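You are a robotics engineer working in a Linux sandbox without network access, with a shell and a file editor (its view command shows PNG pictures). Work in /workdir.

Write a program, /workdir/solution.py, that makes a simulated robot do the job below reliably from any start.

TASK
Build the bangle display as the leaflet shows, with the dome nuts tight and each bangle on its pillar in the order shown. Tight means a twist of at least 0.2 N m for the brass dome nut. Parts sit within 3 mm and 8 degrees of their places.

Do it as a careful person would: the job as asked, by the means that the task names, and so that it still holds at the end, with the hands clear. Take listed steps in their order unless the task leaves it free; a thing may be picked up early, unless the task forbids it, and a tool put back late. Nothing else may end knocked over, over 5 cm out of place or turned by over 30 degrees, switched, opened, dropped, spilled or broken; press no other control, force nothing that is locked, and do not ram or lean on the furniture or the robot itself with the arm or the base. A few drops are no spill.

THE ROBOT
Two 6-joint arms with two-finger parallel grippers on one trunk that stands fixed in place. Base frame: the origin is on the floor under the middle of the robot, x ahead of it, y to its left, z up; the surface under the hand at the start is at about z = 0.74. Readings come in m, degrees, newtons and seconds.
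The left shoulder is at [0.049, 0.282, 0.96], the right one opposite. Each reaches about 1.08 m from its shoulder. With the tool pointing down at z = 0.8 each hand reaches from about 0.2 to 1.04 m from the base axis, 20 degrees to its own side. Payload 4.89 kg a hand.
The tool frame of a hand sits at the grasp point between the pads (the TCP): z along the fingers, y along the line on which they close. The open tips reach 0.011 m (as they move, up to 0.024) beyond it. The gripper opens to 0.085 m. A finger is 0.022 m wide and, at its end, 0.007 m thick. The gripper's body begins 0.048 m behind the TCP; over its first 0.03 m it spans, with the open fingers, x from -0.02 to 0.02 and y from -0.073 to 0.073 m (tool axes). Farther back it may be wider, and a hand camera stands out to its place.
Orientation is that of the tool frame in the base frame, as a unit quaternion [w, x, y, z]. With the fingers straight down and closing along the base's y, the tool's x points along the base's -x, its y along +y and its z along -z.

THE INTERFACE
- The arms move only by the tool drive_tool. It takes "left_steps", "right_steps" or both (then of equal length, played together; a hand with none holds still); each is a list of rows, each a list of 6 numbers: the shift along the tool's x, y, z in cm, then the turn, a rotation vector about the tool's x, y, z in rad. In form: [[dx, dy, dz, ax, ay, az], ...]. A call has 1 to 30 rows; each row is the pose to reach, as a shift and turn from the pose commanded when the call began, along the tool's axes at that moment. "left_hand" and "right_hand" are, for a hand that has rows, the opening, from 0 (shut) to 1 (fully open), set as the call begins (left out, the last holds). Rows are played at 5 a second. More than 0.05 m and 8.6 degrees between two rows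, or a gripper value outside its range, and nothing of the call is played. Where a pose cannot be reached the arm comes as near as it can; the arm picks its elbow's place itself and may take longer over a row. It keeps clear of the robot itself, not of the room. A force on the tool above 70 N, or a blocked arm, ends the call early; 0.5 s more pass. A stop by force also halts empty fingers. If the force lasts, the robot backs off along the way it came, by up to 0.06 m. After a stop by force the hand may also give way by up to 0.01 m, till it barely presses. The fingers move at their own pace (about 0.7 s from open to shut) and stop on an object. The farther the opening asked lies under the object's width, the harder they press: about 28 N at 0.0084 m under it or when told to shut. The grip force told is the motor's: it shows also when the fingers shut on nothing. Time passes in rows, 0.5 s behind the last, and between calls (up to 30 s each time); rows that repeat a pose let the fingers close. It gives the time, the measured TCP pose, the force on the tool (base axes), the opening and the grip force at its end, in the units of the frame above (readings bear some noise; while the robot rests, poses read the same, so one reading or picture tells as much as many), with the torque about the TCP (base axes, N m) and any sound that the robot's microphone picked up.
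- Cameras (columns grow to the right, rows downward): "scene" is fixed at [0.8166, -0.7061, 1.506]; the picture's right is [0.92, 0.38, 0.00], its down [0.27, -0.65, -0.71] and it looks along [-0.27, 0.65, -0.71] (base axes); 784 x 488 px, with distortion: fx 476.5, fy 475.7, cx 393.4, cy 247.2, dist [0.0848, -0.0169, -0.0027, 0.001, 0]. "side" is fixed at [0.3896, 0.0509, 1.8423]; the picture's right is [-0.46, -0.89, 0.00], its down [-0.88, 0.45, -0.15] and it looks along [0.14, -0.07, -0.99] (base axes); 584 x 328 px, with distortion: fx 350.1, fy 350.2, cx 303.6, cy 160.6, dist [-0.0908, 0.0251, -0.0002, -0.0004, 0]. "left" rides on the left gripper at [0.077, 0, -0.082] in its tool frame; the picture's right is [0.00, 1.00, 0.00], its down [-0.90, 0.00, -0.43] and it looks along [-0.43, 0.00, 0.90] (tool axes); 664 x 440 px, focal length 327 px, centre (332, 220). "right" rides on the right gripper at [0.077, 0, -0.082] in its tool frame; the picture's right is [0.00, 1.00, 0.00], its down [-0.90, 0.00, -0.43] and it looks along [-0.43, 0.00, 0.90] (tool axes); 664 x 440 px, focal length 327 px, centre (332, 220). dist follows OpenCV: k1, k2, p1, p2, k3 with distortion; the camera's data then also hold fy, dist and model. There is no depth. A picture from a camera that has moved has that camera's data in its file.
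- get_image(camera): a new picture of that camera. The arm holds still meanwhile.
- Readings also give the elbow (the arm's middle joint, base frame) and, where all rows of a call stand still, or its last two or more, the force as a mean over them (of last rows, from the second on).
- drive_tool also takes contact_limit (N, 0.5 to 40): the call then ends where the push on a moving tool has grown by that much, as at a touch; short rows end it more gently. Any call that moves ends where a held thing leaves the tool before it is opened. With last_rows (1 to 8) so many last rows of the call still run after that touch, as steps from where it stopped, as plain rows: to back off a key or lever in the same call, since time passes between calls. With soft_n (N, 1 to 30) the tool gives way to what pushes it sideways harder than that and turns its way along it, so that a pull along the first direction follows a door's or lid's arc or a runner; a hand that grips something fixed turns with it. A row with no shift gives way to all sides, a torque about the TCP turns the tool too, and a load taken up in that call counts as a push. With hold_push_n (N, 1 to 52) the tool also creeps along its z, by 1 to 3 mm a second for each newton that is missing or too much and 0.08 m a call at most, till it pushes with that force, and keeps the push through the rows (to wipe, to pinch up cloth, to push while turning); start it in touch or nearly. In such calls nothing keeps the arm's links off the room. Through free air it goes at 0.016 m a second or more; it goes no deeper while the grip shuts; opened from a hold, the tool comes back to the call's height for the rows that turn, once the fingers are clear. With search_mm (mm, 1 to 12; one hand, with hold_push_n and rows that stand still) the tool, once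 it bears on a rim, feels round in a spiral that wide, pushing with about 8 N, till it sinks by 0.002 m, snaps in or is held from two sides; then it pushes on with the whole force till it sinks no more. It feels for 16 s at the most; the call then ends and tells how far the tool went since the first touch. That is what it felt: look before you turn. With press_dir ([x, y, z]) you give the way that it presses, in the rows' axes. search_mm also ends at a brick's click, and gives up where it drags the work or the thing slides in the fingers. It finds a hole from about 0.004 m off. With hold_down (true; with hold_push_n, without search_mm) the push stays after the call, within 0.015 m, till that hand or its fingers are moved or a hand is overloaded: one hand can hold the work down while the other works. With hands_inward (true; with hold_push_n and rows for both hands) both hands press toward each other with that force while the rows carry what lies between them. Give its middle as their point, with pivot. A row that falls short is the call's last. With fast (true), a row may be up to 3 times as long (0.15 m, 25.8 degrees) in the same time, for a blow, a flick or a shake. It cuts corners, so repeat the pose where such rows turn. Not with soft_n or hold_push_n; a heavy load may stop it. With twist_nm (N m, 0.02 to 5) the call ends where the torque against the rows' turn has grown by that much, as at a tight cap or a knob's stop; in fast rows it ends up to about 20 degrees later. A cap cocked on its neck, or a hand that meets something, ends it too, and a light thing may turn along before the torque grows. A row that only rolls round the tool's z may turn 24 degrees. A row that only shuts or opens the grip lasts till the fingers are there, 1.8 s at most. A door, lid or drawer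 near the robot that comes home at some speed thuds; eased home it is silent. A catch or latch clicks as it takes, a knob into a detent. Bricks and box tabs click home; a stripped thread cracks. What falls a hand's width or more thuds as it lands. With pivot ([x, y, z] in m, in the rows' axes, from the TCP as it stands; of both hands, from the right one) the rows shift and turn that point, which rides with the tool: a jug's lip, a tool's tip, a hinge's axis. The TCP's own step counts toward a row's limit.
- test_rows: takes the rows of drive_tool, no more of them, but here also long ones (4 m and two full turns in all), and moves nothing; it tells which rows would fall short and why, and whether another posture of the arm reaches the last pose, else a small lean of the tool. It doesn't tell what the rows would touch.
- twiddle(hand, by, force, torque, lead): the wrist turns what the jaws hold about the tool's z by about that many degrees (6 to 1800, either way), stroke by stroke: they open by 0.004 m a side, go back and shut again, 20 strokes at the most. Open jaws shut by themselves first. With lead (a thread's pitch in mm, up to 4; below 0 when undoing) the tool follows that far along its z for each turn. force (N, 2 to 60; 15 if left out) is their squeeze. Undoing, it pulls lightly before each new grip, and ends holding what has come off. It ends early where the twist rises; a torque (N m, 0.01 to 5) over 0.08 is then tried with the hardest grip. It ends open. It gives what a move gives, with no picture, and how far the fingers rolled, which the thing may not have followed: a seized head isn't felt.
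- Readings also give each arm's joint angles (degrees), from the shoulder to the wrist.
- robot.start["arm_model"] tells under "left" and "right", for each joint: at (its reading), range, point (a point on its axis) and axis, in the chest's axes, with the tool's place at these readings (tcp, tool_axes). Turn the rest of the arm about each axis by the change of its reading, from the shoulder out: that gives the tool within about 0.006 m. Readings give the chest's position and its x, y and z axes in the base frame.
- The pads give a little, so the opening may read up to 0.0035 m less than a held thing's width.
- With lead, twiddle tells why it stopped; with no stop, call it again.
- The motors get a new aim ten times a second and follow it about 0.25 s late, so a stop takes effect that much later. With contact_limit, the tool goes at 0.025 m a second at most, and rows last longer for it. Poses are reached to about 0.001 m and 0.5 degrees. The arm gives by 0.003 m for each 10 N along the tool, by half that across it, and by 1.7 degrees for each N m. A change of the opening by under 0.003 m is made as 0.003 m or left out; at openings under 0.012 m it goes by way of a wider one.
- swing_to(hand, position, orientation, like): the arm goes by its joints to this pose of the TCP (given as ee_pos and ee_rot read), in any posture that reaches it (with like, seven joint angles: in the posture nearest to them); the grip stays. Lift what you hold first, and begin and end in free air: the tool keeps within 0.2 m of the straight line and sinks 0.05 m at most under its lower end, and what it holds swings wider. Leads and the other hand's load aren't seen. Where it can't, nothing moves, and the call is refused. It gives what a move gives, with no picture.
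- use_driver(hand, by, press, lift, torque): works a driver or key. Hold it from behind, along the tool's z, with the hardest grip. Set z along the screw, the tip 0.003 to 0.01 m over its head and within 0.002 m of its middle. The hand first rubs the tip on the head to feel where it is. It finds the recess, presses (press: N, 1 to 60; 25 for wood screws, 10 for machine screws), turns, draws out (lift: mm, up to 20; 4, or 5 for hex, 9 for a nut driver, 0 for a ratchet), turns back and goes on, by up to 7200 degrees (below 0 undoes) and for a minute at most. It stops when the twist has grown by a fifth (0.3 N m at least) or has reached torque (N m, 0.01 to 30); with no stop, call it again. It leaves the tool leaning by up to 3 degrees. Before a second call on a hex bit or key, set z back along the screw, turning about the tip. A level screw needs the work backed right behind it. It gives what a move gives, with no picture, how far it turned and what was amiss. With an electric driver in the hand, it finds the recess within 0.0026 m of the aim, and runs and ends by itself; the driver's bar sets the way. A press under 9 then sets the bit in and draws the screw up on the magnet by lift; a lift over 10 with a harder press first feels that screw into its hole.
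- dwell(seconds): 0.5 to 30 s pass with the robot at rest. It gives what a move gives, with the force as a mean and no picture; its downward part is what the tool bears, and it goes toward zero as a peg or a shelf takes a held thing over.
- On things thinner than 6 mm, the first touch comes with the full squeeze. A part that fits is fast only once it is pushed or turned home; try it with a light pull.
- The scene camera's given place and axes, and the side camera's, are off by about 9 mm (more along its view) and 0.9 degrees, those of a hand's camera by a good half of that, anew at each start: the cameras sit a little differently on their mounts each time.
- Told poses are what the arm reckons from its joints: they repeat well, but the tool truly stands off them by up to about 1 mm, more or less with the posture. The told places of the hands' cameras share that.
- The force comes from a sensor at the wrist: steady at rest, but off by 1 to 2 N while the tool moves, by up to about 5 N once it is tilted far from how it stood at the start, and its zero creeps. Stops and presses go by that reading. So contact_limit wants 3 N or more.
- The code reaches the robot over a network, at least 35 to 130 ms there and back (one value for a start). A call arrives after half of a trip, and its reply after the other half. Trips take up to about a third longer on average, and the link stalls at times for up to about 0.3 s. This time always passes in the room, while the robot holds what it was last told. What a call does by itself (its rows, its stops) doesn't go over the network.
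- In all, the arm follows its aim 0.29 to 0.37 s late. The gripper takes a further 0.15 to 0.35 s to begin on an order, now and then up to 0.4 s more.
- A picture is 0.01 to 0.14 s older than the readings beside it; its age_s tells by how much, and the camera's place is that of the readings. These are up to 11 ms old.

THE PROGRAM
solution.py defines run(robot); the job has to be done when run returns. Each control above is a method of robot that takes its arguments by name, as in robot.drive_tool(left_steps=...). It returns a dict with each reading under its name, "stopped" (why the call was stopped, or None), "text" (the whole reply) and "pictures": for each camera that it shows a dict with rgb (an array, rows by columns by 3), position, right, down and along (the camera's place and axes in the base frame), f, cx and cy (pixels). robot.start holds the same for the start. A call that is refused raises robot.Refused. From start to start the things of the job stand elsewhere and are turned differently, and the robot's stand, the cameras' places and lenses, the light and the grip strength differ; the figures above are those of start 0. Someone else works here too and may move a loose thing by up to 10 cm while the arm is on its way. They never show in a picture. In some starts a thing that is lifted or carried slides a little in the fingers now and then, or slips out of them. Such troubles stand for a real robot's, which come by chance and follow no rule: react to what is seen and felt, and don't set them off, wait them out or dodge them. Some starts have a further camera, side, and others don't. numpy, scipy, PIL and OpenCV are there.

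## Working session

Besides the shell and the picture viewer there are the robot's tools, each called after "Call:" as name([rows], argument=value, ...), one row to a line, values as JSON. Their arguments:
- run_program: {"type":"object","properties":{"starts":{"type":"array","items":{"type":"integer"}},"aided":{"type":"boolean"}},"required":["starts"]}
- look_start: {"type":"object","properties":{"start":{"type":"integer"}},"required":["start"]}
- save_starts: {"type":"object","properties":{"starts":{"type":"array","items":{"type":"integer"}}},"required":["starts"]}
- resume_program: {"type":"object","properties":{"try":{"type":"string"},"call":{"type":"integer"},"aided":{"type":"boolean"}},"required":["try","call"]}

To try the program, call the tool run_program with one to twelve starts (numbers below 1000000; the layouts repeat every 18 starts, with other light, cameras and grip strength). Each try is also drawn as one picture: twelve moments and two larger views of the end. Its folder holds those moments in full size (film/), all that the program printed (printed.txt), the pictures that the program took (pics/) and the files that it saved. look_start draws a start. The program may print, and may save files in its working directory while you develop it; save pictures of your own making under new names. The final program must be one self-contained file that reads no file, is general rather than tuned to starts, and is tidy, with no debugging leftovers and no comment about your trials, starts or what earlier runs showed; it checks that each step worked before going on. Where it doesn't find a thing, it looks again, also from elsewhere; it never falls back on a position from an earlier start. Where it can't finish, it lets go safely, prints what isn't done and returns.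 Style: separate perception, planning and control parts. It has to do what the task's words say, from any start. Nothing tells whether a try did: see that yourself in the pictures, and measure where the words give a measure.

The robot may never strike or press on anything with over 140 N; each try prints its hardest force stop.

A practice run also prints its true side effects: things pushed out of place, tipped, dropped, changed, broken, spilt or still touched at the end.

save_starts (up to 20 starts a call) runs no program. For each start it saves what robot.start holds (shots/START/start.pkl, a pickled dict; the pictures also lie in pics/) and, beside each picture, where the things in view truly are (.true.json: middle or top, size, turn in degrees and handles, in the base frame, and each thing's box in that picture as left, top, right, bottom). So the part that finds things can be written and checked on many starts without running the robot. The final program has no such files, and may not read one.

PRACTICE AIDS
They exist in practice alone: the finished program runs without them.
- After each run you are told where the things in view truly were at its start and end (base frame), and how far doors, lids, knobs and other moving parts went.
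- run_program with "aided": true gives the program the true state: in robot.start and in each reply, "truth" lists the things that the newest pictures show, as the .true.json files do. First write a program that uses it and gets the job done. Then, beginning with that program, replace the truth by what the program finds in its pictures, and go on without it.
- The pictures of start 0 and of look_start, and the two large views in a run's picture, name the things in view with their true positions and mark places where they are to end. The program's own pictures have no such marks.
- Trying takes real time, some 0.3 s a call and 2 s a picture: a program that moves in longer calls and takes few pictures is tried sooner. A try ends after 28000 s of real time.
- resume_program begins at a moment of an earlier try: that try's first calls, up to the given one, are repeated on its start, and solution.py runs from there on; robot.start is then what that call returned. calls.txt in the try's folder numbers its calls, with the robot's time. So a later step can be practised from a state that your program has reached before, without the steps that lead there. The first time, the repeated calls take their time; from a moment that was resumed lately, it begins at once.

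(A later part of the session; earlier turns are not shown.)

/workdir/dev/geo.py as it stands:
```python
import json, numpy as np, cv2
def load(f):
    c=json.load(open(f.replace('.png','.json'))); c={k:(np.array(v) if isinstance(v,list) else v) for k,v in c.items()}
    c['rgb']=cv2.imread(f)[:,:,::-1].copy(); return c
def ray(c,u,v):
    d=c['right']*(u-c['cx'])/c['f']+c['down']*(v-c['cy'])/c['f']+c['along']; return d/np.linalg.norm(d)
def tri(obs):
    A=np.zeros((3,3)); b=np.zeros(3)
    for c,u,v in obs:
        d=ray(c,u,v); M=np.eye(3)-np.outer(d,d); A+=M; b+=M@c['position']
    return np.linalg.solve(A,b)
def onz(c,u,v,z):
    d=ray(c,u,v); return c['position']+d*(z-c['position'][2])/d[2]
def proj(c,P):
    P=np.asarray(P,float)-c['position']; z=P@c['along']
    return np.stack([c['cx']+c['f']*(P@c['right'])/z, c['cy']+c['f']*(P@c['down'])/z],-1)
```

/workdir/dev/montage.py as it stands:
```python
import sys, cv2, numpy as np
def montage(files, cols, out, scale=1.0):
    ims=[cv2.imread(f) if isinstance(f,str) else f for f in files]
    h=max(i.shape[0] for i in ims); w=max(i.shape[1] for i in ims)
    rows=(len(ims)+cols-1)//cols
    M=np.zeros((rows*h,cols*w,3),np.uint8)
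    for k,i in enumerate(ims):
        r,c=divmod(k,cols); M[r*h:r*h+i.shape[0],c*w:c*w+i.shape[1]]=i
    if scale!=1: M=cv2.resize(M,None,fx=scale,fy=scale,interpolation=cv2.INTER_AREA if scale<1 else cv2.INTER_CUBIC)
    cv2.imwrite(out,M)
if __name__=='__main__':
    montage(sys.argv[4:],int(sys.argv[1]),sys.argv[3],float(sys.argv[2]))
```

```bash
cd /workdir && cat src/h_job.py
```

```text
# =====================================================================================
# Control: the steps of the job
# =====================================================================================

SYMMETRY = {BANGLE: 360.0, SIGN: 180.0}
TIGHT = 0.2
NUT_RISE = 0.007


def parking(side):
    return np.array([0.42, 0.58 * SIDES[side], 1.08, 0, 0, 0])


class Job:
    def __init__(self, robot):
        self.arms = {side: Arm(robot, side) for side in SIDES}
        self.scene = Scene()

    # ---- moving about

    def travel(self, arm, goal, opening=None):
        """Takes the hand over all that is in the way. An empty hand keeps higher than the posts."""
        blocks = blocks_of(self.scene.things(but=arm.held))
        if row_count(arm.aim * [1, 1, 0, 1, 1, 1], goal * [1, 1, 0, 1, 1, 1], 0.03, 45) < 1:
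            margin, lowest = 0.004, 0.0
        else:
            margin, lowest = (0.02, TABLE_HEIGHT + 0.08) if arm.held else (0.03, TABLE_HEIGHT + 0.19)
        arm.go(*route(arm.side, arm.aim, goal, arm.points(opening), blocks, margin, lowest), opening=opening)

    def park(self, arm):
        if np.linalg.norm(arm.pose[:3] - parking(arm.side)[:3]) > 0.02:
            self.travel(arm, parking(arm.side))

    def other(self, arm):
        return next(other for other in self.arms.values() if other is not arm)

    def use(self, side):
        """An arm, with the other one out of its way."""
        self.park(self.other(self.arms[side]))
        return self.arms[side]

    def view_of(self, arm, spot, yaw=0.0, height=0.42):
        self.travel(arm, viewpoint(arm.side, spot, yaw, height), FULL_OPENING)
        return arm.look()

    def nearer_arm(self, spot):
        return self.use("left" if spot[1] > 0 else "right")

    # ---- getting to know the table

    def locate_base(self):
        for spot in ((0.62, 0.1), (0.62, -0.15), (0.8, -0.1), (0.8, 0.15), (0.5, 0.3), (0.5, -0.3)):
            frame = find_base([self.view_of(self.nearer_arm(spot), spot)])
            if frame is not None:
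                self.scene.base = self.scene.base or Thing(BASE, frame)
                self.scene.move_base(frame)
                return
        raise Trouble("the base is not to be seen")

    def feel_height(self, arm):
        """Touches the board with shut fingers to set the arm's datum. Gives the views on the way."""
        spot = moved(self.scene.base.frame, [-0.135 * SIDES[arm.side], 0.025, BOARD_TOP + fingertip(0.0)])
        touch = leaned(arm.side, [*spot, 0, 0, 0])
        self.travel(arm, raised(touch, 0.19), opening=0.0)
        views = [arm.look()]
        arm.go(raised(touch, 0.1))
        arm.creep(raised(touch, 0.014), step=0.005)
        views.append(arm.look())
        if not arm.creep(raised(touch, -0.012), limit=4.0, step=0.002):
            raise Trouble("the board was not felt")
        arm.rest()
        lowest = moved(arm.frame, finger_sections(0.0))[..., 2].min() + 0.0003 * max(arm.force[2], 0)
        arm.move_datum([0, 0, TABLE_HEIGHT + BOARD_TOP - lowest])
        arm.go(raised(touch, 0.19))
        return views

    def prepare(self, arm):
        """Looks over the arm's half of the table and calibrates its camera on the base."""
        side, middle = SIDES[arm.side], self.scene.base.frame[:2, 3]
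        views = [self.view_of(arm, middle + offset)
                 for offset in ((-0.07, 0.24 * side), (0.17, 0.24 * side), (0.17, 0.04 * side))]
        views += [self.view_of(arm, middle, yaw * side, 0.34) for yaw in (90, 0, -90, -150)]
        views += self.feel_height(arm)
        fit = calibrate(arm.eye, views, self.scene.base.frame)
        if fit.support < 0.75:
            raise Trouble(f"the {arm.side} camera could not be calibrated")
        if arm.side == "left":
            self.scene.move_base(fit.frame)
        else:
            arm.move_datum(self.scene.base.frame[:3, 3] - fit.frame[:3, 3])
        return [view.afresh() for view in views]

    def survey(self):
        self.locate_base()
        views = []
        for side in SIDES:
            views += self.prepare(self.use(side))
        if not self.scene.take_stock(views):
            raise Trouble("not all parts are to be seen")

    # ---- taking a part

    def search(self, part):
        """Looks for a part that is not where it was, from farther and farther off."""
        spot = part.frame[:2, 3]
        arm = self.nearer_arm(spot)
        views = []
        for yaw, reach in ((0, 0.15), (80, 0.15), (-80, 0.3)):
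            views.append(self.view_of(arm, spot, yaw, 0.36))
            if len(views) > 1 and self.scene.follow(part, views, reach):
                return
        raise Trouble(f"the {part.name} is not to be seen")

    def plan(self, part, goal, clutter=()):
        poses = {side: arm.pose for side, arm in self.arms.items()}
        grasp = plan_grasp(part, goal, self.scene.things(but=part), clutter, poses)
        if grasp is None:
            raise Trouble(f"there is no way to take the {part.name} to its place")
        return grasp

    def approach(self, part, goal):
        """Brings a hand over the part as it is seen from there. Gives the grasp."""
        grasp = self.plan(part, goal)
        for _ in range(6):
            arm = self.use(grasp.side)
            self.travel(arm, raised(grasp.pick, LOOK_RISE), HOLDS[part.shape].opening)
            view = arm.look()
            if not self.scene.follow(part, [view], 0.03):
                self.search(part)
                grasp = self.plan(part, goal)
                continue
            before, grasp = grasp, self.plan(part, goal, self.scene.clutter(view, part.frame))
            if grasp.side == arm.side and row_count(before.pick, grasp.pick, 0.015, 25) < 1:
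                self.travel(arm, raised(grasp.pick, LOOK_RISE))
                return grasp
        raise Trouble(f"the {part.name} does not stay in its place")

    def take(self, part, goal):
        """Grips a part. Gives the grasp, or None if the hand came up empty."""
        grasp = self.approach(part, goal)
        arm, hold = self.arms[grasp.side], HOLDS[part.shape]
        if not arm.creep(grasp.pick):
            fit = refine_standing(part.shape, [arm.look()], part.frame)
            if fit.support > 0.4 and apart(fit.frame, part.frame) < 0.005:
                if apart(fit.frame, part.frame) > 0.0007:
                    arm.play([arm.aim + np.r_[fit.frame[:3, 3] - part.frame[:3, 3], 0, 0, 0]])
                part.frame = fit.frame
                arm.set_fingers(max(hold.width - 0.009, 0))
                if abs(arm.opening - hold.width) < 0.003:
                    arm.held, arm.in_hand = part, grasp.in_hand
                    return grasp
                arm.set_fingers(hold.opening)
        arm.go(raised(arm.aim, LOOK_RISE))
        return None

    # ---- putting a part on the base

    def sight_seat(self, arm, seat):
        """Measures the held part and the base in one picture. Gives the pose that seats the part."""
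        part, view = arm.held, arm.look()
        arm.in_hand = fit_in_hand(part.shape, view, arm.in_hand, [0, 0, HOLDS[part.shape].height]).frame
        part.frame = view.tool @ arm.in_hand
        if part.shape is BANGLE:
            arm.in_hand = arm.in_hand @ turn(z=clasp_turn([view], part.frame))
        if not self.scene.follow_base([without(view, [part])]):
            raise Trouble("the base is not in its place")
        goal = aligned(arm.frame, arm.in_hand, self.scene.base.frame @ seat, SYMMETRY.get(part.shape))
        return tool_pose(goal, arm.pose[3])

    def line_up(self, arm, seat):
        """Brings the held part upright just over the rim of its seat."""
        entry = HOLDS[arm.held.shape].entry
        for attempt in range(5):
            seated = self.sight_seat(arm, seat)
            if row_count(arm.pose, raised(seated, entry + 0.004), 0.003, 1.5) < 1:
                return
            level = row_count(arm.pose, np.r_[seated[:2], arm.pose[2], seated[3:]], 0.006, 4.0) < 1
            arm.go(raised(seated, entry + (0.004 if level else 0.015)))
        raise Trouble(f"the {arm.held.name} could not be lined up")

    def lower(self, arm, seat):
        """Lowers the held part onto its seat, trying all round if it lands on a rim."""
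        part = arm.held
        entry = HOLDS[part.shape].entry
        nudges = [(0, 0)] * 3 + [radius * heading(angle) for radius in (0.001, 0.002) for angle in range(0, 360, 60)]
        for attempt, nudge in enumerate(nudges):
            if attempt < 3:
                self.line_up(arm, seat)
            target = (self.scene.base.frame @ seat)[:3, 3]
            arm.centre(arm.in_hand[:3, 3], target + [*nudge, entry + 0.003])
            seated = raised(arm.aim, target[2] - arm.load_frame()[2, 3])
            for level, step in ((entry - 0.006, 0.002), (0.005, 0.004), (-0.003, 0.002)):
                if seated[2] + level < arm.aim[2] - 0.002 and arm.creep(raised(seated, level), 7.0, step):
                    break
            if arm.pose[2] - seated[2] < 0.003:
                return
            arm.go(raised(seated, entry + 0.004))
        raise Trouble(f"the {part.name} does not go onto its seat")

    def let_go(self, arm):
        part, arm.held = arm.held, None
        part.frame = arm.load_frame()
        arm.set_fingers(HOLDS[part.shape].opening)
        arm.go(raised(arm.aim, LOOK_RISE))

    def is_seated(self, arm, part, seat):
        view = arm.look()
        goal = self.scene.base.frame @ seat
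        fit = refine_standing(part.shape, [view], goal, lift=0.003)
        return True

    def mount(self, shape, seat, colour=None):
        """Takes a loose part to a seat on the base; the leftmost part goes first, as the seats do."""
        part = max(self.scene.loose(shape, colour), key=lambda part: part.frame[1, 3])
        release = release_frame(shape, seat)
        for _ in range(5):
            grasp = self.take(part, self.scene.base.frame @ release)
            if grasp is None:
                continue
            arm = self.arms[grasp.side]
            try:
                self.travel(arm, raised(grasp.place, HOLDS[shape].entry + 0.015))
                self.lower(arm, release)
            except Slip as slip:
                print(slip)
                part.frame, arm.held = standing(*arm.load_frame()[:2, 3], TABLE_HEIGHT), None
                arm.look()
                self.search(part)
                continue
            self.let_go(arm)
            if self.is_seated(arm, part, seat):
                part.seat, part.frame = seat, self.scene.base.frame @ seat
                return part
        raise Trouble(f"the {part.name} could not be mounted")

    # ---- tightening a nut

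    def steady_base(self, arm, nut):
        """Presses the board down with one hand, so that it doesn't turn with the nut."""
        pose = plan_steadying(arm.side, self.scene.base.frame, nut.frame, self.scene.things())
        if pose is None:
            raise Trouble("there is no room to steady the base")
        self.travel(arm, raised(pose, 0.03), opening=0.0)
        arm.creep(raised(pose, -0.006), limit=4.0, step=0.002)
        down = (arm.frame[:3, :3].T @ [0, 0, -1]).tolist()
        arm.play([arm.aim] * 8, hold_push_n=16, hold_down=True, press_dir=down)

    def grip_pose(self, arm, nut, winding):
        frame = nut.frame @ grip_frame(NUT, 0, 0)
        return np.r_[frame[:3, 3], stretch(arm.side, frame)[1] + winding, 0, 0]

    def stroke(self, arm, nut):
        """Winds the nut down by one turn of the wrist. Tells whether it began to bear."""
        start = self.grip_pose(arm, nut, 160)
        arm.roll(start, 23)
        arm.set_fingers(HOLDS[NUT].width - 0.008)
        sink = min(NUT_PITCH * 320 / 360, nut.seat[2, 3] - BOARD_TOP - PILLAR_HEIGHT)
        bears = arm.roll(raised(self.grip_pose(arm, nut, -160), -sink), 23, twist_nm=0.12)
        fall = shift(z=-sink * (start[3] - arm.pose[3]) / 320)
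        nut.seat, nut.frame = fall @ nut.seat, fall @ nut.frame
        arm.set_fingers(HOLDS[NUT].opening - 0.004)
        return bears

    def final_twist(self, arm, nut):
        """Turns the nut on slowly with the hardest grip. Gives the greatest twist that it held."""
        arm.roll(self.grip_pose(arm, nut, 60), 23)
        arm.rest()
        unloaded, twists = arm.twist, []
        arm.set_fingers(0.0)
        while len(twists) < 16 and max(twists, default=0) < TIGHT + 0.09:
            arm.roll(arm.aim - [0, 0, 0, 3, 0, 0], 1.6)
            twists.append(arm.twist - unloaded)
        arm.set_fingers(HOLDS[NUT].opening - 0.004)
        return max(twists)

    def tighten(self, nut):
        arm = self.arms[winding_side(self.scene.base.frame, nut.frame)]
        helper = self.other(arm)
        self.park(arm)
        self.steady_base(helper, nut)
        self.travel(arm, raised(self.grip_pose(arm, nut, 160), 0.04), HOLDS[NUT].opening)
        nut.frame = refine_standing(NUT, [arm.look()], nut.frame).frame
        arm.creep(self.grip_pose(arm, nut, 160))
        for _ in range(12):
            if self.stroke(arm, nut) and self.final_twist(arm, nut) > TIGHT + 0.04:
                break
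        else:
            raise Trouble("a dome nut does not get tight")
        nut.seat[2, 3] = BOARD_TOP + PILLAR_HEIGHT
        arm.go(raised(arm.aim, LOOK_RISE))
        self.park(arm)
        helper.go(raised(helper.aim, 0.04))

    # ---- the leaflet's steps

    def build(self):
        self.survey()
        for stud in STUDS:
            self.mount(PILLAR, standing(*stud, BOARD_TOP))
        nuts = [self.mount(NUT, standing(*stud, BOARD_TOP + PILLAR_HEIGHT + NUT_RISE)) for stud in STUDS]
        for nut in nuts:
            self.tighten(nut)
        for level, (colours, clasp) in enumerate(zip(LAYERS, CLASP_YAWS)):
            for stud, colour in zip(STUDS, colours):
                self.mount(BANGLE, standing(*stud, BOARD_TOP + level * BANGLE_HEIGHT, clasp), colour)
        for hole in POST_HOLES:
            self.mount(POST, standing(*hole, BOARD_TOP - SPIGOT))
        self.mount(SIGN, standing(0, POST_HOLES[0][1], BOARD_TOP + POST_LENGTH - 2 * SPIGOT))
        for arm in self.arms.values():
            self.park(arm)


def run(robot):
    job = Job(robot)
    try:
        job.build()
    except (Trouble, robot.Refused) as trouble:
        print("Not done:", trouble)
```

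```bash
cd /workdir && ls; ls dev; cat dev/mk.sh dev/wrap.py dev/data.py; ls runs* 2>/dev/null | tail -30
```

```text
dev
pics
runs
shots
solution.py
src
start0
v
__pycache__
cal.pkl
cal0.py
cal1.py
cal_s0.pkl
collect.py
data.py
edge0.py
f0.py
f1.py
geo.py
lib0.py
lib1.py
m1.py
m2.py
m3.py
m4.py
main.py
mk.sh
montage.py
t.py
truthall.py
wrap.py
#!/bin/bash
# usage: mk.sh [past_run upto] : builds a development solution.py
cd /workdir; cat src/?_*.py > solution.py
A=""; [ -n "$1" ] && A=",'/workdir/runs/$1/log.pkl',$2"
cat >> solution.py <<F


_run = run
def run(robot):
    import sys; sys.path.insert(0,'/workdir/dev'); import wrap
    class Names:
        def __getattr__(s,k):
            try: return globals()['_run' if k=='run' else k]
            except KeyError: raise AttributeError(k)
        def __setattr__(s,k,v): globals()[k]=v
    wrap.main(Names(),robot$A)
F
python3 -m pyflakes solution.py 2>/dev/null | head; python3 -c "import solution"
"""Development wrapper: records all replies, traces the job, and can replay a recorded try."""
import pickle,sys,time,traceback,functools,os
import numpy as np, cv2
np.set_printoptions(precision=2,suppress=True,linewidth=200)
class Done(BaseException): pass
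def pack(r):
    r=dict(r); r['pictures']={k:dict(c,rgb=cv2.imencode('.png',np.asarray(c['rgb']))[1]) for k,c in r.get('pictures',{}).items() if k in('left','right')}; return r
def unpack(r):
    r=dict(r); r['pictures']={k:dict(c,rgb=cv2.imdecode(c['rgb'],1)) for k,c in r['pictures'].items()}; return r
def read_log(path):
    L=[]
    with open(path,'rb') as f:
        while True:
            try: L.append(pickle.load(f))
            except (EOFError,pickle.UnpicklingError): return L
class Proxy:
    def __init__(s,robot=None,past=None,upto=None,out=None,trace=None):
        s.r=robot; s.past=past or []; s.upto=len(s.past)-1 if upto is None else upto; s.n=0; s.t=0; s.truth={}; s.f=out and open(out,'wb'); s.trace=trace
        s.Refused=robot.Refused if robot else type('Refused',(Exception,),{})
        s.start=unpack(s.past[0][2]) if past else robot.start
        s.keep('start',{},s.start)
    def keep(s,name,kw,r):
        if s.f: pickle.dump((name,kw,pack(r)),s.f); s.f.flush()
        s.t=r.get('time',s.t); s.last=r
        if r.get('truth'): s.truth=r['truth']
    def __getattr__(s,name):
        def call(**kw):
            s.n+=1
            if s.n<=s.upto:
                assert s.past[s.n][0]==name,(s.n,name,s.past[s.n][0]); r=unpack(s.past[s.n][2])
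            elif s.r is None: raise Done
            else: r=getattr(s.r,name)(**kw)
            s.keep(name,kw,r)
            odd=[f'{k}={v}' for k,v in r.items() if not k.startswith(('stopped','text','time','chest','truth','pictures','left_','right_','left j','right j','taken'))]
            if (r.get('stopped') and 'asked' not in r['stopped']) or odd: s.say('!!',r.get('stopped'),odd)
            return r
        return call
    def say(s,*a): print(f'{s.n:4d} {s.t:6.1f}',*a,file=s.trace,flush=True)
def pz(p): return np.round(np.r_[p[:3]*1000,p[3:]],1)
def instrument(M,R):
    def fr(F): return np.round(np.r_[F[:3,3]*1000,M.yaw_of(F)],1)
    def after(obj,name,fn,before=None):
        if not hasattr(obj,name): return
        f=getattr(obj,name)
        @functools.wraps(f)
        def g(*a,**k):
            if before: before(*a,**k)
            r=f(*a,**k); fn(r,*a,**k); return r
        setattr(obj,name,g)
    no=lambda *a,**k:None
    quiet=[0]
    def q(d): quiet[0]+=d
    after(M.Scene,'take_stock',lambda r,*a:(q(-1),R.say('stock',r,len(a[0].parts))),lambda *a:q(1))
    after(M.Job,'mount',no,lambda j,sh,seat,colour=None:R.say('=== mount',sh.name,colour,fr(seat)))
    after(M.Job,'tighten',no,lambda j,n:R.say('=== tighten',fr(n.seat)))
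    after(M.Job,'search',lambda r,j,p,*a:R.say('found',fr(p.frame)),lambda j,p,*a:R.say('!! search',p.name,fr(p.frame)))
    after(M.Job,'plan',lambda g,*a,**k:R.say('plan',g.side,pz(g.pick),pz(g.place),round(g.cost,1),'clutter',len(a[3]) if len(a)>3 else '') if g else R.say('no plan'))
    after(M,'calibrate',lambda f,*a:R.say('cal',round(f.support,2),f.values*[1000,1000,1000,1,1,1,1000,1000,1],'datum',round(a[0].datum[2,3]*1000,1)))
    after(M,'candidates',lambda c,sh,*a,**k:quiet[0] or R.say('cand',sh.name,[(fr(F)[:2].tolist(),round(float(x),2)) for F,x in c[:3]]))
    after(M,'refine_standing',lambda f,sh,*a,**k:quiet[0] or R.say('  fit',sh.name,'sup %.2f/%d'%(f.support,f.seen),'d',f.values[:4]*[1000,1000,1000,1],fr(f.frame)))
    after(M,'fit_in_hand',lambda f,sh,*a,**k:R.say('  inhand','sup %.2f/%d'%(f.support,f.seen),f.values*[1000,1000,1000,1,1,1]))
    after(M,'clasp_turn',lambda t,*a:quiet[0] or R.say('  clasp',M.wrapped(t)))
    after(M.Arm,'creep',lambda t,a,p,*b,**k:R.say('  creep',t,pz(a.pose-p)[:3],'z',pz(a.pose)[2],'F',a.force))
    after(M.Arm,'centre',lambda t,a,p,q:R.say('  centre',(M.moved(a.frame,p)-q)*1000))
    after(M.Arm,'set_fingers',lambda t,a,w:R.say('  fingers',round(w*1000,1),round(a.opening*1000,1),'F',a.force))
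    after(M.Arm,'roll',lambda t,a,p,*b,**k:R.say('  roll',t,pz(a.pose),'F',a.force,'Tz',a.twist))
    after(M.Arm,'rest',lambda t,a,*b:R.say('  rest F',a.force,'Tz',a.twist))
    after(M.Job,'steady_base',lambda t,j,a,n:R.say('steady',a.side,pz(a.pose),a.force))
    after(M.Job,'final_twist',lambda t,*a:R.say('twist',t))
    after(M.Job,'is_seated',lambda t,*a:R.say('seated',t))
def main(M,robot,past=None,upto=None):
    t0=time.process_time()
    R=Proxy(robot,past and read_log(past),upto,'log.pkl',open('trace.txt','w')); instrument(M,R)
    try: M.run(R)
    except Exception: traceback.print_exc(limit=-3,file=sys.stdout); traceback.print_exc(file=R.trace)
    print('calls',R.n,'t',R.t,'cpu',round(time.process_time()-t0))
def replay(M,run,upto=None,trace=None):
    R=Proxy(None,read_log(run+'/log.pkl'),upto,None,trace or sys.stdout); instrument(M,R)
    try: M.run(R)
    except Done: pass
    return R
import glob,pickle,sys,os
sys.path.insert(0,'/workdir/dev')
from montage import montage
src=''.join(open(f).read() for f in sorted(glob.glob('/workdir/src/?_*.py')))
open('/workdir/dev/main.py','w').write(src)
from main import *
np.set_printoptions(precision=3,suppress=True,linewidth=170)
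RUNS=sorted(glob.glob('/workdir/runs/01[23]_start*'),key=lambda s:int(s.split('start')[1]))
def load(run):
    L=pickle.load(open(run+'/log.pkl','rb')); eyes={'left':Eye(),'right':Eye()}; V=[]; T={}; touch={}
    for e in L:
        if 'touch' in e: touch[e['side']]=e['touch'][2]+0.0003*max(e['F'][2],0)-fingertip(0)-BOARD_TOP; continue
        e['pic']['rgb']=cv2.imdecode(e['pic']['rgb'],1)
        v=View(e['pic'],eyes[e['side']],e['w']); v.side=e['side']; v.rgb=e['pic']['rgb']; V.append(v)
        for t in e['truth']: T[(t['name'],tuple(t['centre']))]=t
    return V,list(T.values()),touch
def name(r): return r.split('start')[1]
def loadc(run):
    L=pickle.load(open(run+'/log.pkl','rb')); C=pickle.load(open('/workdir/dev/cal.pkl','rb')); eyes={'left':Eye(),'right':Eye()}; V=[]; T={}
    for s in eyes: eyes[s].mount=C[name(run),s][0]
    for e in L:
        if 'touch' in e: continue
        e['pic']['rgb']=cv2.imdecode(e['pic']['rgb'],1)
        v=View(e['pic'],eyes[e['side']],e['w']); v.side=e['side']; v.rgb=e['pic']['rgb']; V.append(v)
        for t in e['truth']: T[(t['name'],tuple(t['centre']))]=t
    return V,list(T.values()),C[name(run),'left'][1]
def draw(v,items,S=1):
    im=cv2.resize(np.clip(v.image,0,255).astype(np.uint8)[:,:,::-1],None,fx=S,fy=S,interpolation=cv2.INTER_CUBIC)
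    for sh,F in items:
        P,_=outline(sh,v,inverse(v.camera)@F)
        for p in v.project(moved(F,P)):
            if abs(p).max()<3000: cv2.circle(im,(int((p[0]+.5)*S),int((p[1]+.5)*S)),1 if S>1 else 0,(0,0,255),-1)
    return im
import geo
def old(f,w):
    e=Eye(); e.mount=pickle.load(open('/workdir/dev/cal.pkl','rb'))['0','left'][0]; return View(geo.load('/workdir/runs/'+f+'_left.png'),e,w)
import wrap,io,main as MAIN
def spy(run,names,upto=None,trace=None):
    """Replays a try and collects (call, name, args, result) of the named functions."""
    import importlib; M=importlib.reload(MAIN); got=[]; box={}
    for nm in names:
        obj,at=(M,nm) if '.' not in nm else (getattr(M,nm.split('.')[0]),nm.split('.')[1])
        def g(*a,_f=getattr(obj,at),_n=nm,**k):
            r=_f(*a,**k); got.append((box['R'].n,_n,a,r)); return r
        setattr(obj,at,g)
    R=box['R']=wrap.Proxy(None,wrap.read_log(f'/workdir/runs/{run}/log.pkl'),upto,None,trace or io.StringIO()); wrap.instrument(M,R)
    try: M.run(R)
    except wrap.Done: pass
    return got,M,R
def drawm(v,items,S=1):
    im=draw(v,items,S); m=cv2.resize(v.free,None,fx=S,fy=S,interpolation=cv2.INTER_NEAREST)==0; im[m]=im[m]*0.6+np.array([40,40,0]); return im
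005_start0
006_start0
007_start0
008_start0
009_start0
010_start0
011_start0
012_start0
012_start10
012_start6
013_start19
013_start20
013_start21
013_start22
013_start23
013_start25
013_start26
013_start27
013_start30
013_start31
013_start34
013_start35
014_start0
014_start3
014_start7
015_start0
016_start0
016_start3
016_start7
016_start8
```

```bash
cd /workdir && cat src/a_head.py src/b_shapes.py src/c_view.py src/d_fit.py
```

```text
"""Builds the bangle display of the leaflet: pillars, dome nuts, bangles, posts and header sign.

The program has four parts: the known shapes, perception (hand cameras), planning (reach,
clearance, grasps, paths) and control (the arms and the steps of the job).
Lengths are in metres, angles in degrees, and a frame is a 4 x 4 matrix.
"""
import itertools
from dataclasses import dataclass, replace

import cv2
import numpy as np
from scipy.optimize import least_squares, linear_sum_assignment
from scipy.spatial.transform import Rotation

# =====================================================================================
# Geometry
# =====================================================================================

FINGERS_DOWN = np.diag([-1.0, 1.0, -1.0, 1.0])


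def shift(x=0.0, y=0.0, z=0.0):
    frame = np.eye(4)
    frame[:3, 3] = x, y, z
    return frame


def turn(x=0.0, y=0.0, z=0.0):
    """The frame turned by a rotation vector."""
    frame = np.eye(4)
    frame[:3, :3] = cv2.Rodrigues(np.radians([x, y, z]))[0]
    return frame


def standing(x, y, z, yaw=0.0):
    return shift(x, y, z) @ turn(z=yaw)


def inverse(frame):
    return np.linalg.inv(frame)


def moved(frame, points):
    return np.asarray(points) @ frame[:3, :3].T + frame[:3, 3]


def yaw_of(frame):
    return np.degrees(np.arctan2(frame[1, 0], frame[0, 0]))


def wrapped(angle, period=360.0):
    return (angle + period / 2) % period - period / 2


def heading(angle):
    return np.array([np.cos(np.radians(angle)), np.sin(np.radians(angle))])


def apart(a, b):
    """The level distance between the origins of two frames."""
    return np.linalg.norm(a[:2, 3] - b[:2, 3])


def tool_frame(pose):
    """A pose is [x, y, z, yaw, lean x, lean y]. The yaw is not wrapped, so it tells how far the
    wrist is wound; the lean is the way and the angle by which the fingers leave the vertical."""
    return shift(*pose[:3]) @ turn(pose[5], -pose[4]) @ turn(z=pose[3]) @ FINGERS_DOWN


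def tool_pose(frame, near_yaw):
    along = frame[:3, 2]
    level = max(np.hypot(along[0], along[1]), 1e-9)
    lean = along[:2] / level * np.degrees(np.arctan2(level, -along[2]))
    yaw = yaw_of(turn(-lean[1], lean[0]) @ frame @ FINGERS_DOWN)
    return np.r_[frame[:3, 3], near_yaw + wrapped(yaw - near_yaw), lean]


def raised(pose, height):
    return pose + [0, 0, height, 0, 0, 0]


def box(length, width, bottom, top):
    """Points along the long edges of a box."""
    return np.array([[x * length / 2, y * width / 2, z]
                     for x in np.linspace(-1, 1, 13) for y in (-1, 1) for z in (bottom, top)])


def lathe(profile, x=0.0, y=0.0, count=48):
    """Points [around, along the profile, xyz] of a profile of (radius, height) turned about z."""
    radius, height = np.array(profile, float).T
    angle = np.linspace(0, 2 * np.pi, count, endpoint=False)[:, None]
    return np.stack([x + radius * np.cos(angle), y + radius * np.sin(angle), height + 0 * angle], -1)


# =====================================================================================
# The parts, the leaflet's design and the hand
# =====================================================================================

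TABLE_HEIGHT = 0.74


@dataclass(frozen=True, eq=False)
class Shape:
    """A thing in its own frame, whose origin lies in the middle of its underside.

    solids are convex pieces and marks are flat dark spots, both as point clouds; a hollow shape
    is a ring. blocks are (x, y, half length, half width, rounding, top), the room that it takes.
    """
    name: str
    solids: tuple
    blocks: tuple
    marks: tuple = ()
    hollow: bool = False


def round_block(radius, top, x=0.0, y=0.0):
    return (x, y, 0.0, 0.0, radius, top)


BOARD_TOP = 0.022
STUD_TOP = BOARD_TOP + 0.076
STUDS = ((-0.1, -0.016), (0.0, -0.016), (0.1, -0.016))      # left to right, seen from the front
POST_HOLES = ((-0.05, 0.046), (0.05, 0.046))
PILLAR_HEIGHT = 0.062
NUT_HEIGHT = 0.022
NUT_PITCH = 0.00125
BANGLE_HEIGHT = 0.011
BANGLE_RADIUS = 0.0308
SPIGOT = 0.014
POST_LENGTH = 0.163
HOLDER_HEIGHT = 0.020
LEAFLET_WIDTH, LEAFLET_DEPTH, LEAFLET_HEIGHT = 0.43, 0.167, 0.267

BASE = Shape("base", (box(0.31, 0.125, 0.002, BOARD_TOP),),
             ((0, 0, 0.155, 0.0625, 0, BOARD_TOP), *(round_block(0.004, STUD_TOP, *s) for s in STUDS)),
             tuple(lathe([(0.00425, BOARD_TOP)], *hole) for hole in POST_HOLES))
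PILLAR = Shape("pillar", (lathe([(0.025, 0), (0.025, 0.045), (0.016, PILLAR_HEIGHT)]),),
               (round_block(0.025, 0.048), round_block(0.021, PILLAR_HEIGHT)),
               (lathe([(0.0045, PILLAR_HEIGHT)]),))
NUT = Shape("dome nut", (lathe([(0.0138, 0)] + [(0.0138 * c, 0.0125 + 0.0095 * s)
                                                for c, s in map(heading, range(0, 91, 15))]),),
            (round_block(0.014, NUT_HEIGHT),))
BANGLE = Shape("bangle", (lathe([(BANGLE_RADIUS + 0.0032 * c, 0.0055 + 0.0055 * s)
                                 for c, s in map(heading, range(0, 360, 20))], count=72),),
               (round_block(0.035, BANGLE_HEIGHT),), hollow=True)
POST = Shape("post", (lathe([(0.007, SPIGOT), (0.007, POST_LENGTH - SPIGOT)]),
                      lathe([(0.003, 0), (0.0039, 0.0012), (0.0039, POST_LENGTH - 0.0012), (0.003, POST_LENGTH)])),
             (round_block(0.007, POST_LENGTH),))
SIGN = Shape("header sign", (box(0.16, 0.018, 0, 0.05),), ((0, 0, 0.08, 0.009, 0, 0.05),))
HOLDER = Shape("post holder", (box(0.1, 0.036, 0, HOLDER_HEIGHT),), ((0, 0, 0.05, 0.018, 0, HOLDER_HEIGHT),))
LEAFLET = Shape("leaflet",
                (np.array([[x * LEAFLET_WIDTH / 2, u * LEAFLET_DEPTH, u * LEAFLET_HEIGHT]
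                           for x in (-1, 1) for u in (0, 1)]),),
                tuple((0, u * LEAFLET_DEPTH + 0.15, LEAFLET_WIDTH / 2, 0.15, 0, (u + 0.05) * LEAFLET_HEIGHT)
                      for u in np.linspace(0, 1, 13)))
WALL = Shape("wall", (), ((0, 0.28, 1.5, 0.1, 0, 1.5),))          # in a frame at the leaflet's foot

# The leaflet's bangles, bottom layer first and left to right, and where each layer's clasps point.
LAYERS = (("black", "brown", "blue"), ("tan", "pink", "green"), ("red", "silver", "purple"))
CLASP_YAWS = (-115.0, -90.0, -65.0)

FULL_OPENING = 0.085
PALM = -0.048
CAMERA_MOUNT = shift(0.077, 0, -0.082) @ turn(y=-25.5) @ turn(z=90)


def fingertip(opening):
    """How far the tips reach beyond the tool centre; the fingers swing on parallel links."""
    return np.sqrt(0.0575 ** 2 - (0.037 - (FULL_OPENING - opening) / 2) ** 2) - 0.033


def finger_sections(opening):
    """Cross-sections [finger, station, corner, xyz] of both fingers, from the tips to the body."""
    tip, pad = fingertip(opening), opening / 2
    stations = [(tip, pad, pad + 0.007, 0.011), (tip - 0.02, pad, pad + 0.013, 0.011),
                (tip - 0.037, pad, pad + 0.020, 0.0135), (tip - 0.05, pad, pad + 0.031, 0.02),
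                (-0.065, 0.3 * pad, 0.063 + 0.24 * pad, 0.02)]
    return np.array([[[[-x, side * inner, z], [x, side * inner, z], [x, side * outer, z], [-x, side * outer, z]]
                      for z, inner, outer, x in stations] for side in (-1, 1)])


# =====================================================================================
# Perception: pictures
# =====================================================================================

def table_colour(rgb, free):
    """The table is the greenest pale surface that fills a good share of any picture."""
    pixels = rgb[::4, ::4][free[::4, ::4]] + 1.0
    tint = np.log(pixels[:, [0, 2]] / pixels[:, [1]])
    pale = (pixels[:, 1] > 70) & (np.abs(tint).max(1) < 0.35)
    if pale.sum() < 50:
        return np.array([175.0, 195.0, 175.0])
    pixels, greenness = pixels[pale], tint[pale].sum(1)
    return np.median(pixels[np.abs(greenness - np.percentile(greenness, 12)) < 0.06], 0)


class Eye:
    """Where a hand's camera truly sits on its tool, and the datum, which corrects the arm's told
    poses so that the table lies at TABLE_HEIGHT."""

    def __init__(self):
        self.mount = CAMERA_MOUNT
        self.datum = np.eye(4)


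class View:
    """One picture of a hand camera. Its tones are (lightness, red, blue) as logarithms of ratios
    to the table's colour, so the table is zero whatever the light and the colour cast."""

    def __init__(self, picture, eye, opening):
        told = shift(*picture["position"])
        axes = np.stack([picture["right"], picture["down"], picture["along"]], 1)
        told[:3, :3] = Rotation.from_matrix(axes).as_matrix()
        self.picture, self.eye, self.opening = picture, eye, opening
        self.tool = eye.datum @ told @ inverse(CAMERA_MOUNT)
        self.focal = picture["f"]
        self.centre = np.array([picture["cx"], picture["cy"]]) - 0.5
        rgb = cv2.GaussianBlur(np.asarray(picture["rgb"], np.float32), (0, 0), 0.7)
        self.free = np.zeros(rgb.shape[:2], np.uint8)
        self.free[3:-14, 3:-3] = 1
        for finger in finger_sections(opening):
            for piece in zip(finger, finger[1:]):
                self.hide(moved(self.tool, np.vstack(piece)))
        table = table_colour(rgb, self.free > 0)
        self.image = rgb * np.float32(190 / table)
        logs = np.log((self.image + 8) / 198)
        self.tones = np.dstack([logs[..., 1], logs[..., 0] - logs[..., 1], logs[..., 2] - logs[..., 1]])

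    def afresh(self):
        """The same picture by what is now known of the eye, with nothing but the fingers hidden."""
        return View(self.picture, self.eye, self.opening)

    @property
    def camera(self):
        return self.tool @ self.eye.mount

    def pixels(self, points_in_camera):
        depth = np.maximum(points_in_camera[..., 2:], 0.005)
        return self.centre + self.focal * points_in_camera[..., :2] / depth

    def project(self, points):
        return self.pixels(moved(inverse(self.camera), points))

    def hide(self, points, margin=4):
        """Leaves out the pixels covered by a convex cloud of points."""
        hull = cv2.convexHull(np.int32(np.round(self.project(points.reshape(-1, 3)))))
        cv2.fillConvexPoly(self.free, hull, 0)
        cv2.polylines(self.free, [hull], True, 0, 2 * margin)

    def shows(self, pixels):
        return sample(self.free, pixels, cv2.INTER_NEAREST) > 0

    def tones_at(self, points):
        """The tones at points of the room, and whether each is in sight."""
        pixels = self.project(points)
        return sample(self.tones, pixels), self.shows(pixels)


def sample(image, pixels, method=cv2.INTER_LINEAR):
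    grid = np.float32(pixels).reshape(-1, pixels.shape[-2], 2)
    return cv2.remap(image, grid, None, method).reshape(pixels.shape[:-1] + image.shape[2:])


# =====================================================================================
# Perception: fitting a known outline to the edges in pictures
# =====================================================================================

def hull_outline(cloud, view, to_camera, gap=3.0):
    """Points along the rim of a convex cloud as the view sees it, their normals, and the rim."""
    cloud = cloud.reshape(-1, 3)
    cloud = cloud[moved(to_camera, cloud)[:, 2] > 0.02]
    if len(cloud) < 3:
        return np.zeros((0, 3)), np.zeros((0, 2)), None
    pixels = np.float32(view.pixels(moved(to_camera, cloud)))
    first = cv2.convexHull(pixels, returnPoints=False)[:, 0]
    second = np.roll(first, -1)
    sides = pixels[second] - pixels[first]
    lengths = np.linalg.norm(sides, axis=1) + 1e-9
    run = np.r_[0, np.cumsum(lengths)]
    spots = np.arange(gap / 2, run[-1], gap)
    side = np.searchsorted(run, spots) - 1
    share = ((spots - run[side]) / lengths[side])[:, None]
    points = cloud[first[side]] * (1 - share) + cloud[second[side]] * share
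    return points, sides[side][:, ::-1] * [1, -1] / lengths[side, None], pixels[first]


def bore_outline(ring, view, to_camera):
    """Points along the inner rim of a ring, and their normals."""
    pixels = view.pixels(moved(to_camera, ring))
    middle = pixels.mean(1)
    along = np.roll(middle, -1, 0) - np.roll(middle, 1, 0)
    normals = along[:, ::-1] * [1, -1] / (np.linalg.norm(along, axis=1, keepdims=True) + 1e-9)
    normals *= np.sign(np.sum(normals * (middle.mean(0) - middle)))
    innermost = np.einsum("apk,ak->ap", pixels, normals).argmax(1)
    return ring[np.arange(len(ring)), innermost], normals


def outline(shape, view, to_camera):
    """The points of a shape where the view should show an edge, and the edges' normals."""
    hulls = [hull_outline(cloud, view, to_camera) for cloud in shape.solids]
    pieces = [hull_outline(mark, view, to_camera, gap=1.5)[:2] for mark in shape.marks]
    for points, normals, rim in hulls:
        keep = np.ones(len(points), bool)
        for other in (h[2] for h in hulls if h[2] is not rim and h[2] is not None):
            keep &= np.array([cv2.pointPolygonTest(other, tuple(p), True) < -1
                              for p in view.pixels(moved(to_camera, points))], bool)
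        pieces.append((points[keep], normals[keep]))
    if shape.hollow:
        pieces.append(bore_outline(shape.solids[0], view, to_camera))
    return np.vstack([p for p, _ in pieces]), np.vstack([n for _, n in pieces])


def nearest_edges(view, pixels, normals, reach):
    """How far along its normal each pixel lies from a clear edge, and whether there is one."""
    steps = np.arange(-reach - 1, reach + 1.01, 0.5)
    profiles = sample(view.image, pixels[:, None] + normals[:, None] * steps[:, None], cv2.INTER_CUBIC)
    slope = np.linalg.norm(profiles[:, 2:] - profiles[:, :-2], axis=2)
    steps = steps[1:-1]
    best = np.argmax((np.sqrt(slope) * np.exp(-0.5 * (steps / reach) ** 2))[:, 1:-1]
                     * ((slope[:, 1:-1] >= slope[:, :-2]) & (slope[:, 1:-1] >= slope[:, 2:])), 1) + 1
    before, peak, after = (slope[np.arange(len(best)), best + k] for k in (-1, 0, 1))
    offset = steps[best] + 0.25 * (before - after) / np.minimum(before - 2 * peak + after, -1e-6)
    return offset, (peak >= before) & (peak >= after) & (peak > 3.5)


@dataclass
class Fit:
    """support is the share of the visible outline that lies on an edge, seen its length."""
    values: np.ndarray
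    support: float
    seen: int
    frame: np.ndarray = None


def fit_outline(shape, views, to_camera, spread, reaches=(8, 4, 2, 2), start=None):
    """Finds the values that lay the shape's outline on the pictures' edges.

    to_camera(view, values) is the shape's frame in a view's camera. The values are expected
    within spread of zero. One more value, how far blur has swollen the outline, is fitted too.
    """
    spread = np.r_[spread, 0.15]
    values = np.zeros(len(spread)) if start is None else np.r_[start, 0.0]

    def misses(values):
        return np.concatenate([
            np.sum((view.pixels(moved(to_camera(view, values[:-1]), points)) - edges) * normals, 1) + values[-1]
            for view, points, normals, edges in matches])

    for reach in reaches:
        matches, seen = [], 0
        for view in views:
            frame = to_camera(view, values[:-1])
            points, normals = outline(shape, view, frame)
            pixels = view.pixels(moved(frame, points))
            keep = view.shows(pixels) if len(points) else np.zeros(0, bool)
            if keep.any():
                offset, found = nearest_edges(view, pixels[keep], normals[keep], reach)
                edges = pixels[keep] + normals[keep] * offset[:, None]
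                matches.append((view, points[keep][found], normals[keep][found], edges[found]))
                seen += keep.sum()
        if sum(len(match[1]) for match in matches) < 12:
            return Fit(values[:-1], 0.0, seen)
        miss = misses(values)
        slopes = np.stack([(misses(values + step) - miss) * 100 for step in np.diag(spread / 100)], 1)
        change = np.zeros(len(spread))
        for softness in np.geomspace(reach, reach / 5, 8):
            weighted = slopes / (1 + ((miss + slopes @ change) / softness) ** 2)[:, None]
            change = -np.linalg.solve(weighted.T @ slopes + np.eye(len(spread)),
                                      weighted.T @ miss + values / spread)
        values = values + change * spread
    return Fit(values[:-1], np.sum(np.abs(misses(values)) < 0.9) / seen, seen)


def refine_standing(shape, views, guess, lift=1e-5, reaches=(8, 4, 2, 2)):
    """Fits an upright thing near a guessed frame; lift is how unsure its height is."""
    def frame(values):
        return guess @ standing(*values)

    spin = 1e-3 if shape.solids[0].ndim == 3 else 3.0
    fit = fit_outline(shape, views, lambda view, values: inverse(view.camera) @ frame(values),
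                      [0.004, 0.004, lift, spin], reaches)
    fit.frame = frame(fit.values)
    return fit


def calibrate(eye, views, base):
    """Fits the camera's place on its tool together with the base that all the views show."""
    def mount(values):
        return CAMERA_MOUNT @ shift(*values[:3]) @ turn(*values[3:6])

    def frame(values):
        return base @ standing(values[6], values[7], 0, values[8])

    def fit_from(start, reaches):
        eye.mount = mount(start)
        return fit_outline(BASE, [view.afresh() for view in views],
                           lambda view, values: inverse(view.tool @ mount(values)) @ frame(values),
                           [0.003, 0.003, 0.007, 0.5, 0.5, 0.5, 0.01, 0.01, 3], reaches, start)

    rough = fit_from(np.zeros(9), (24, 14, 8, 4, 2, 2)).values
    fit = max((fit_from(rough + np.r_[x, y, np.zeros(7)], (8, 4, 2, 2))
               for x, y in ((0, 0), (0.003, 0), (-0.003, 0), (0, 0.003), (0, -0.003))), key=lambda fit: fit.support)
    eye.mount, fit.frame = mount(fit.values), frame(fit.values)
    return fit
```

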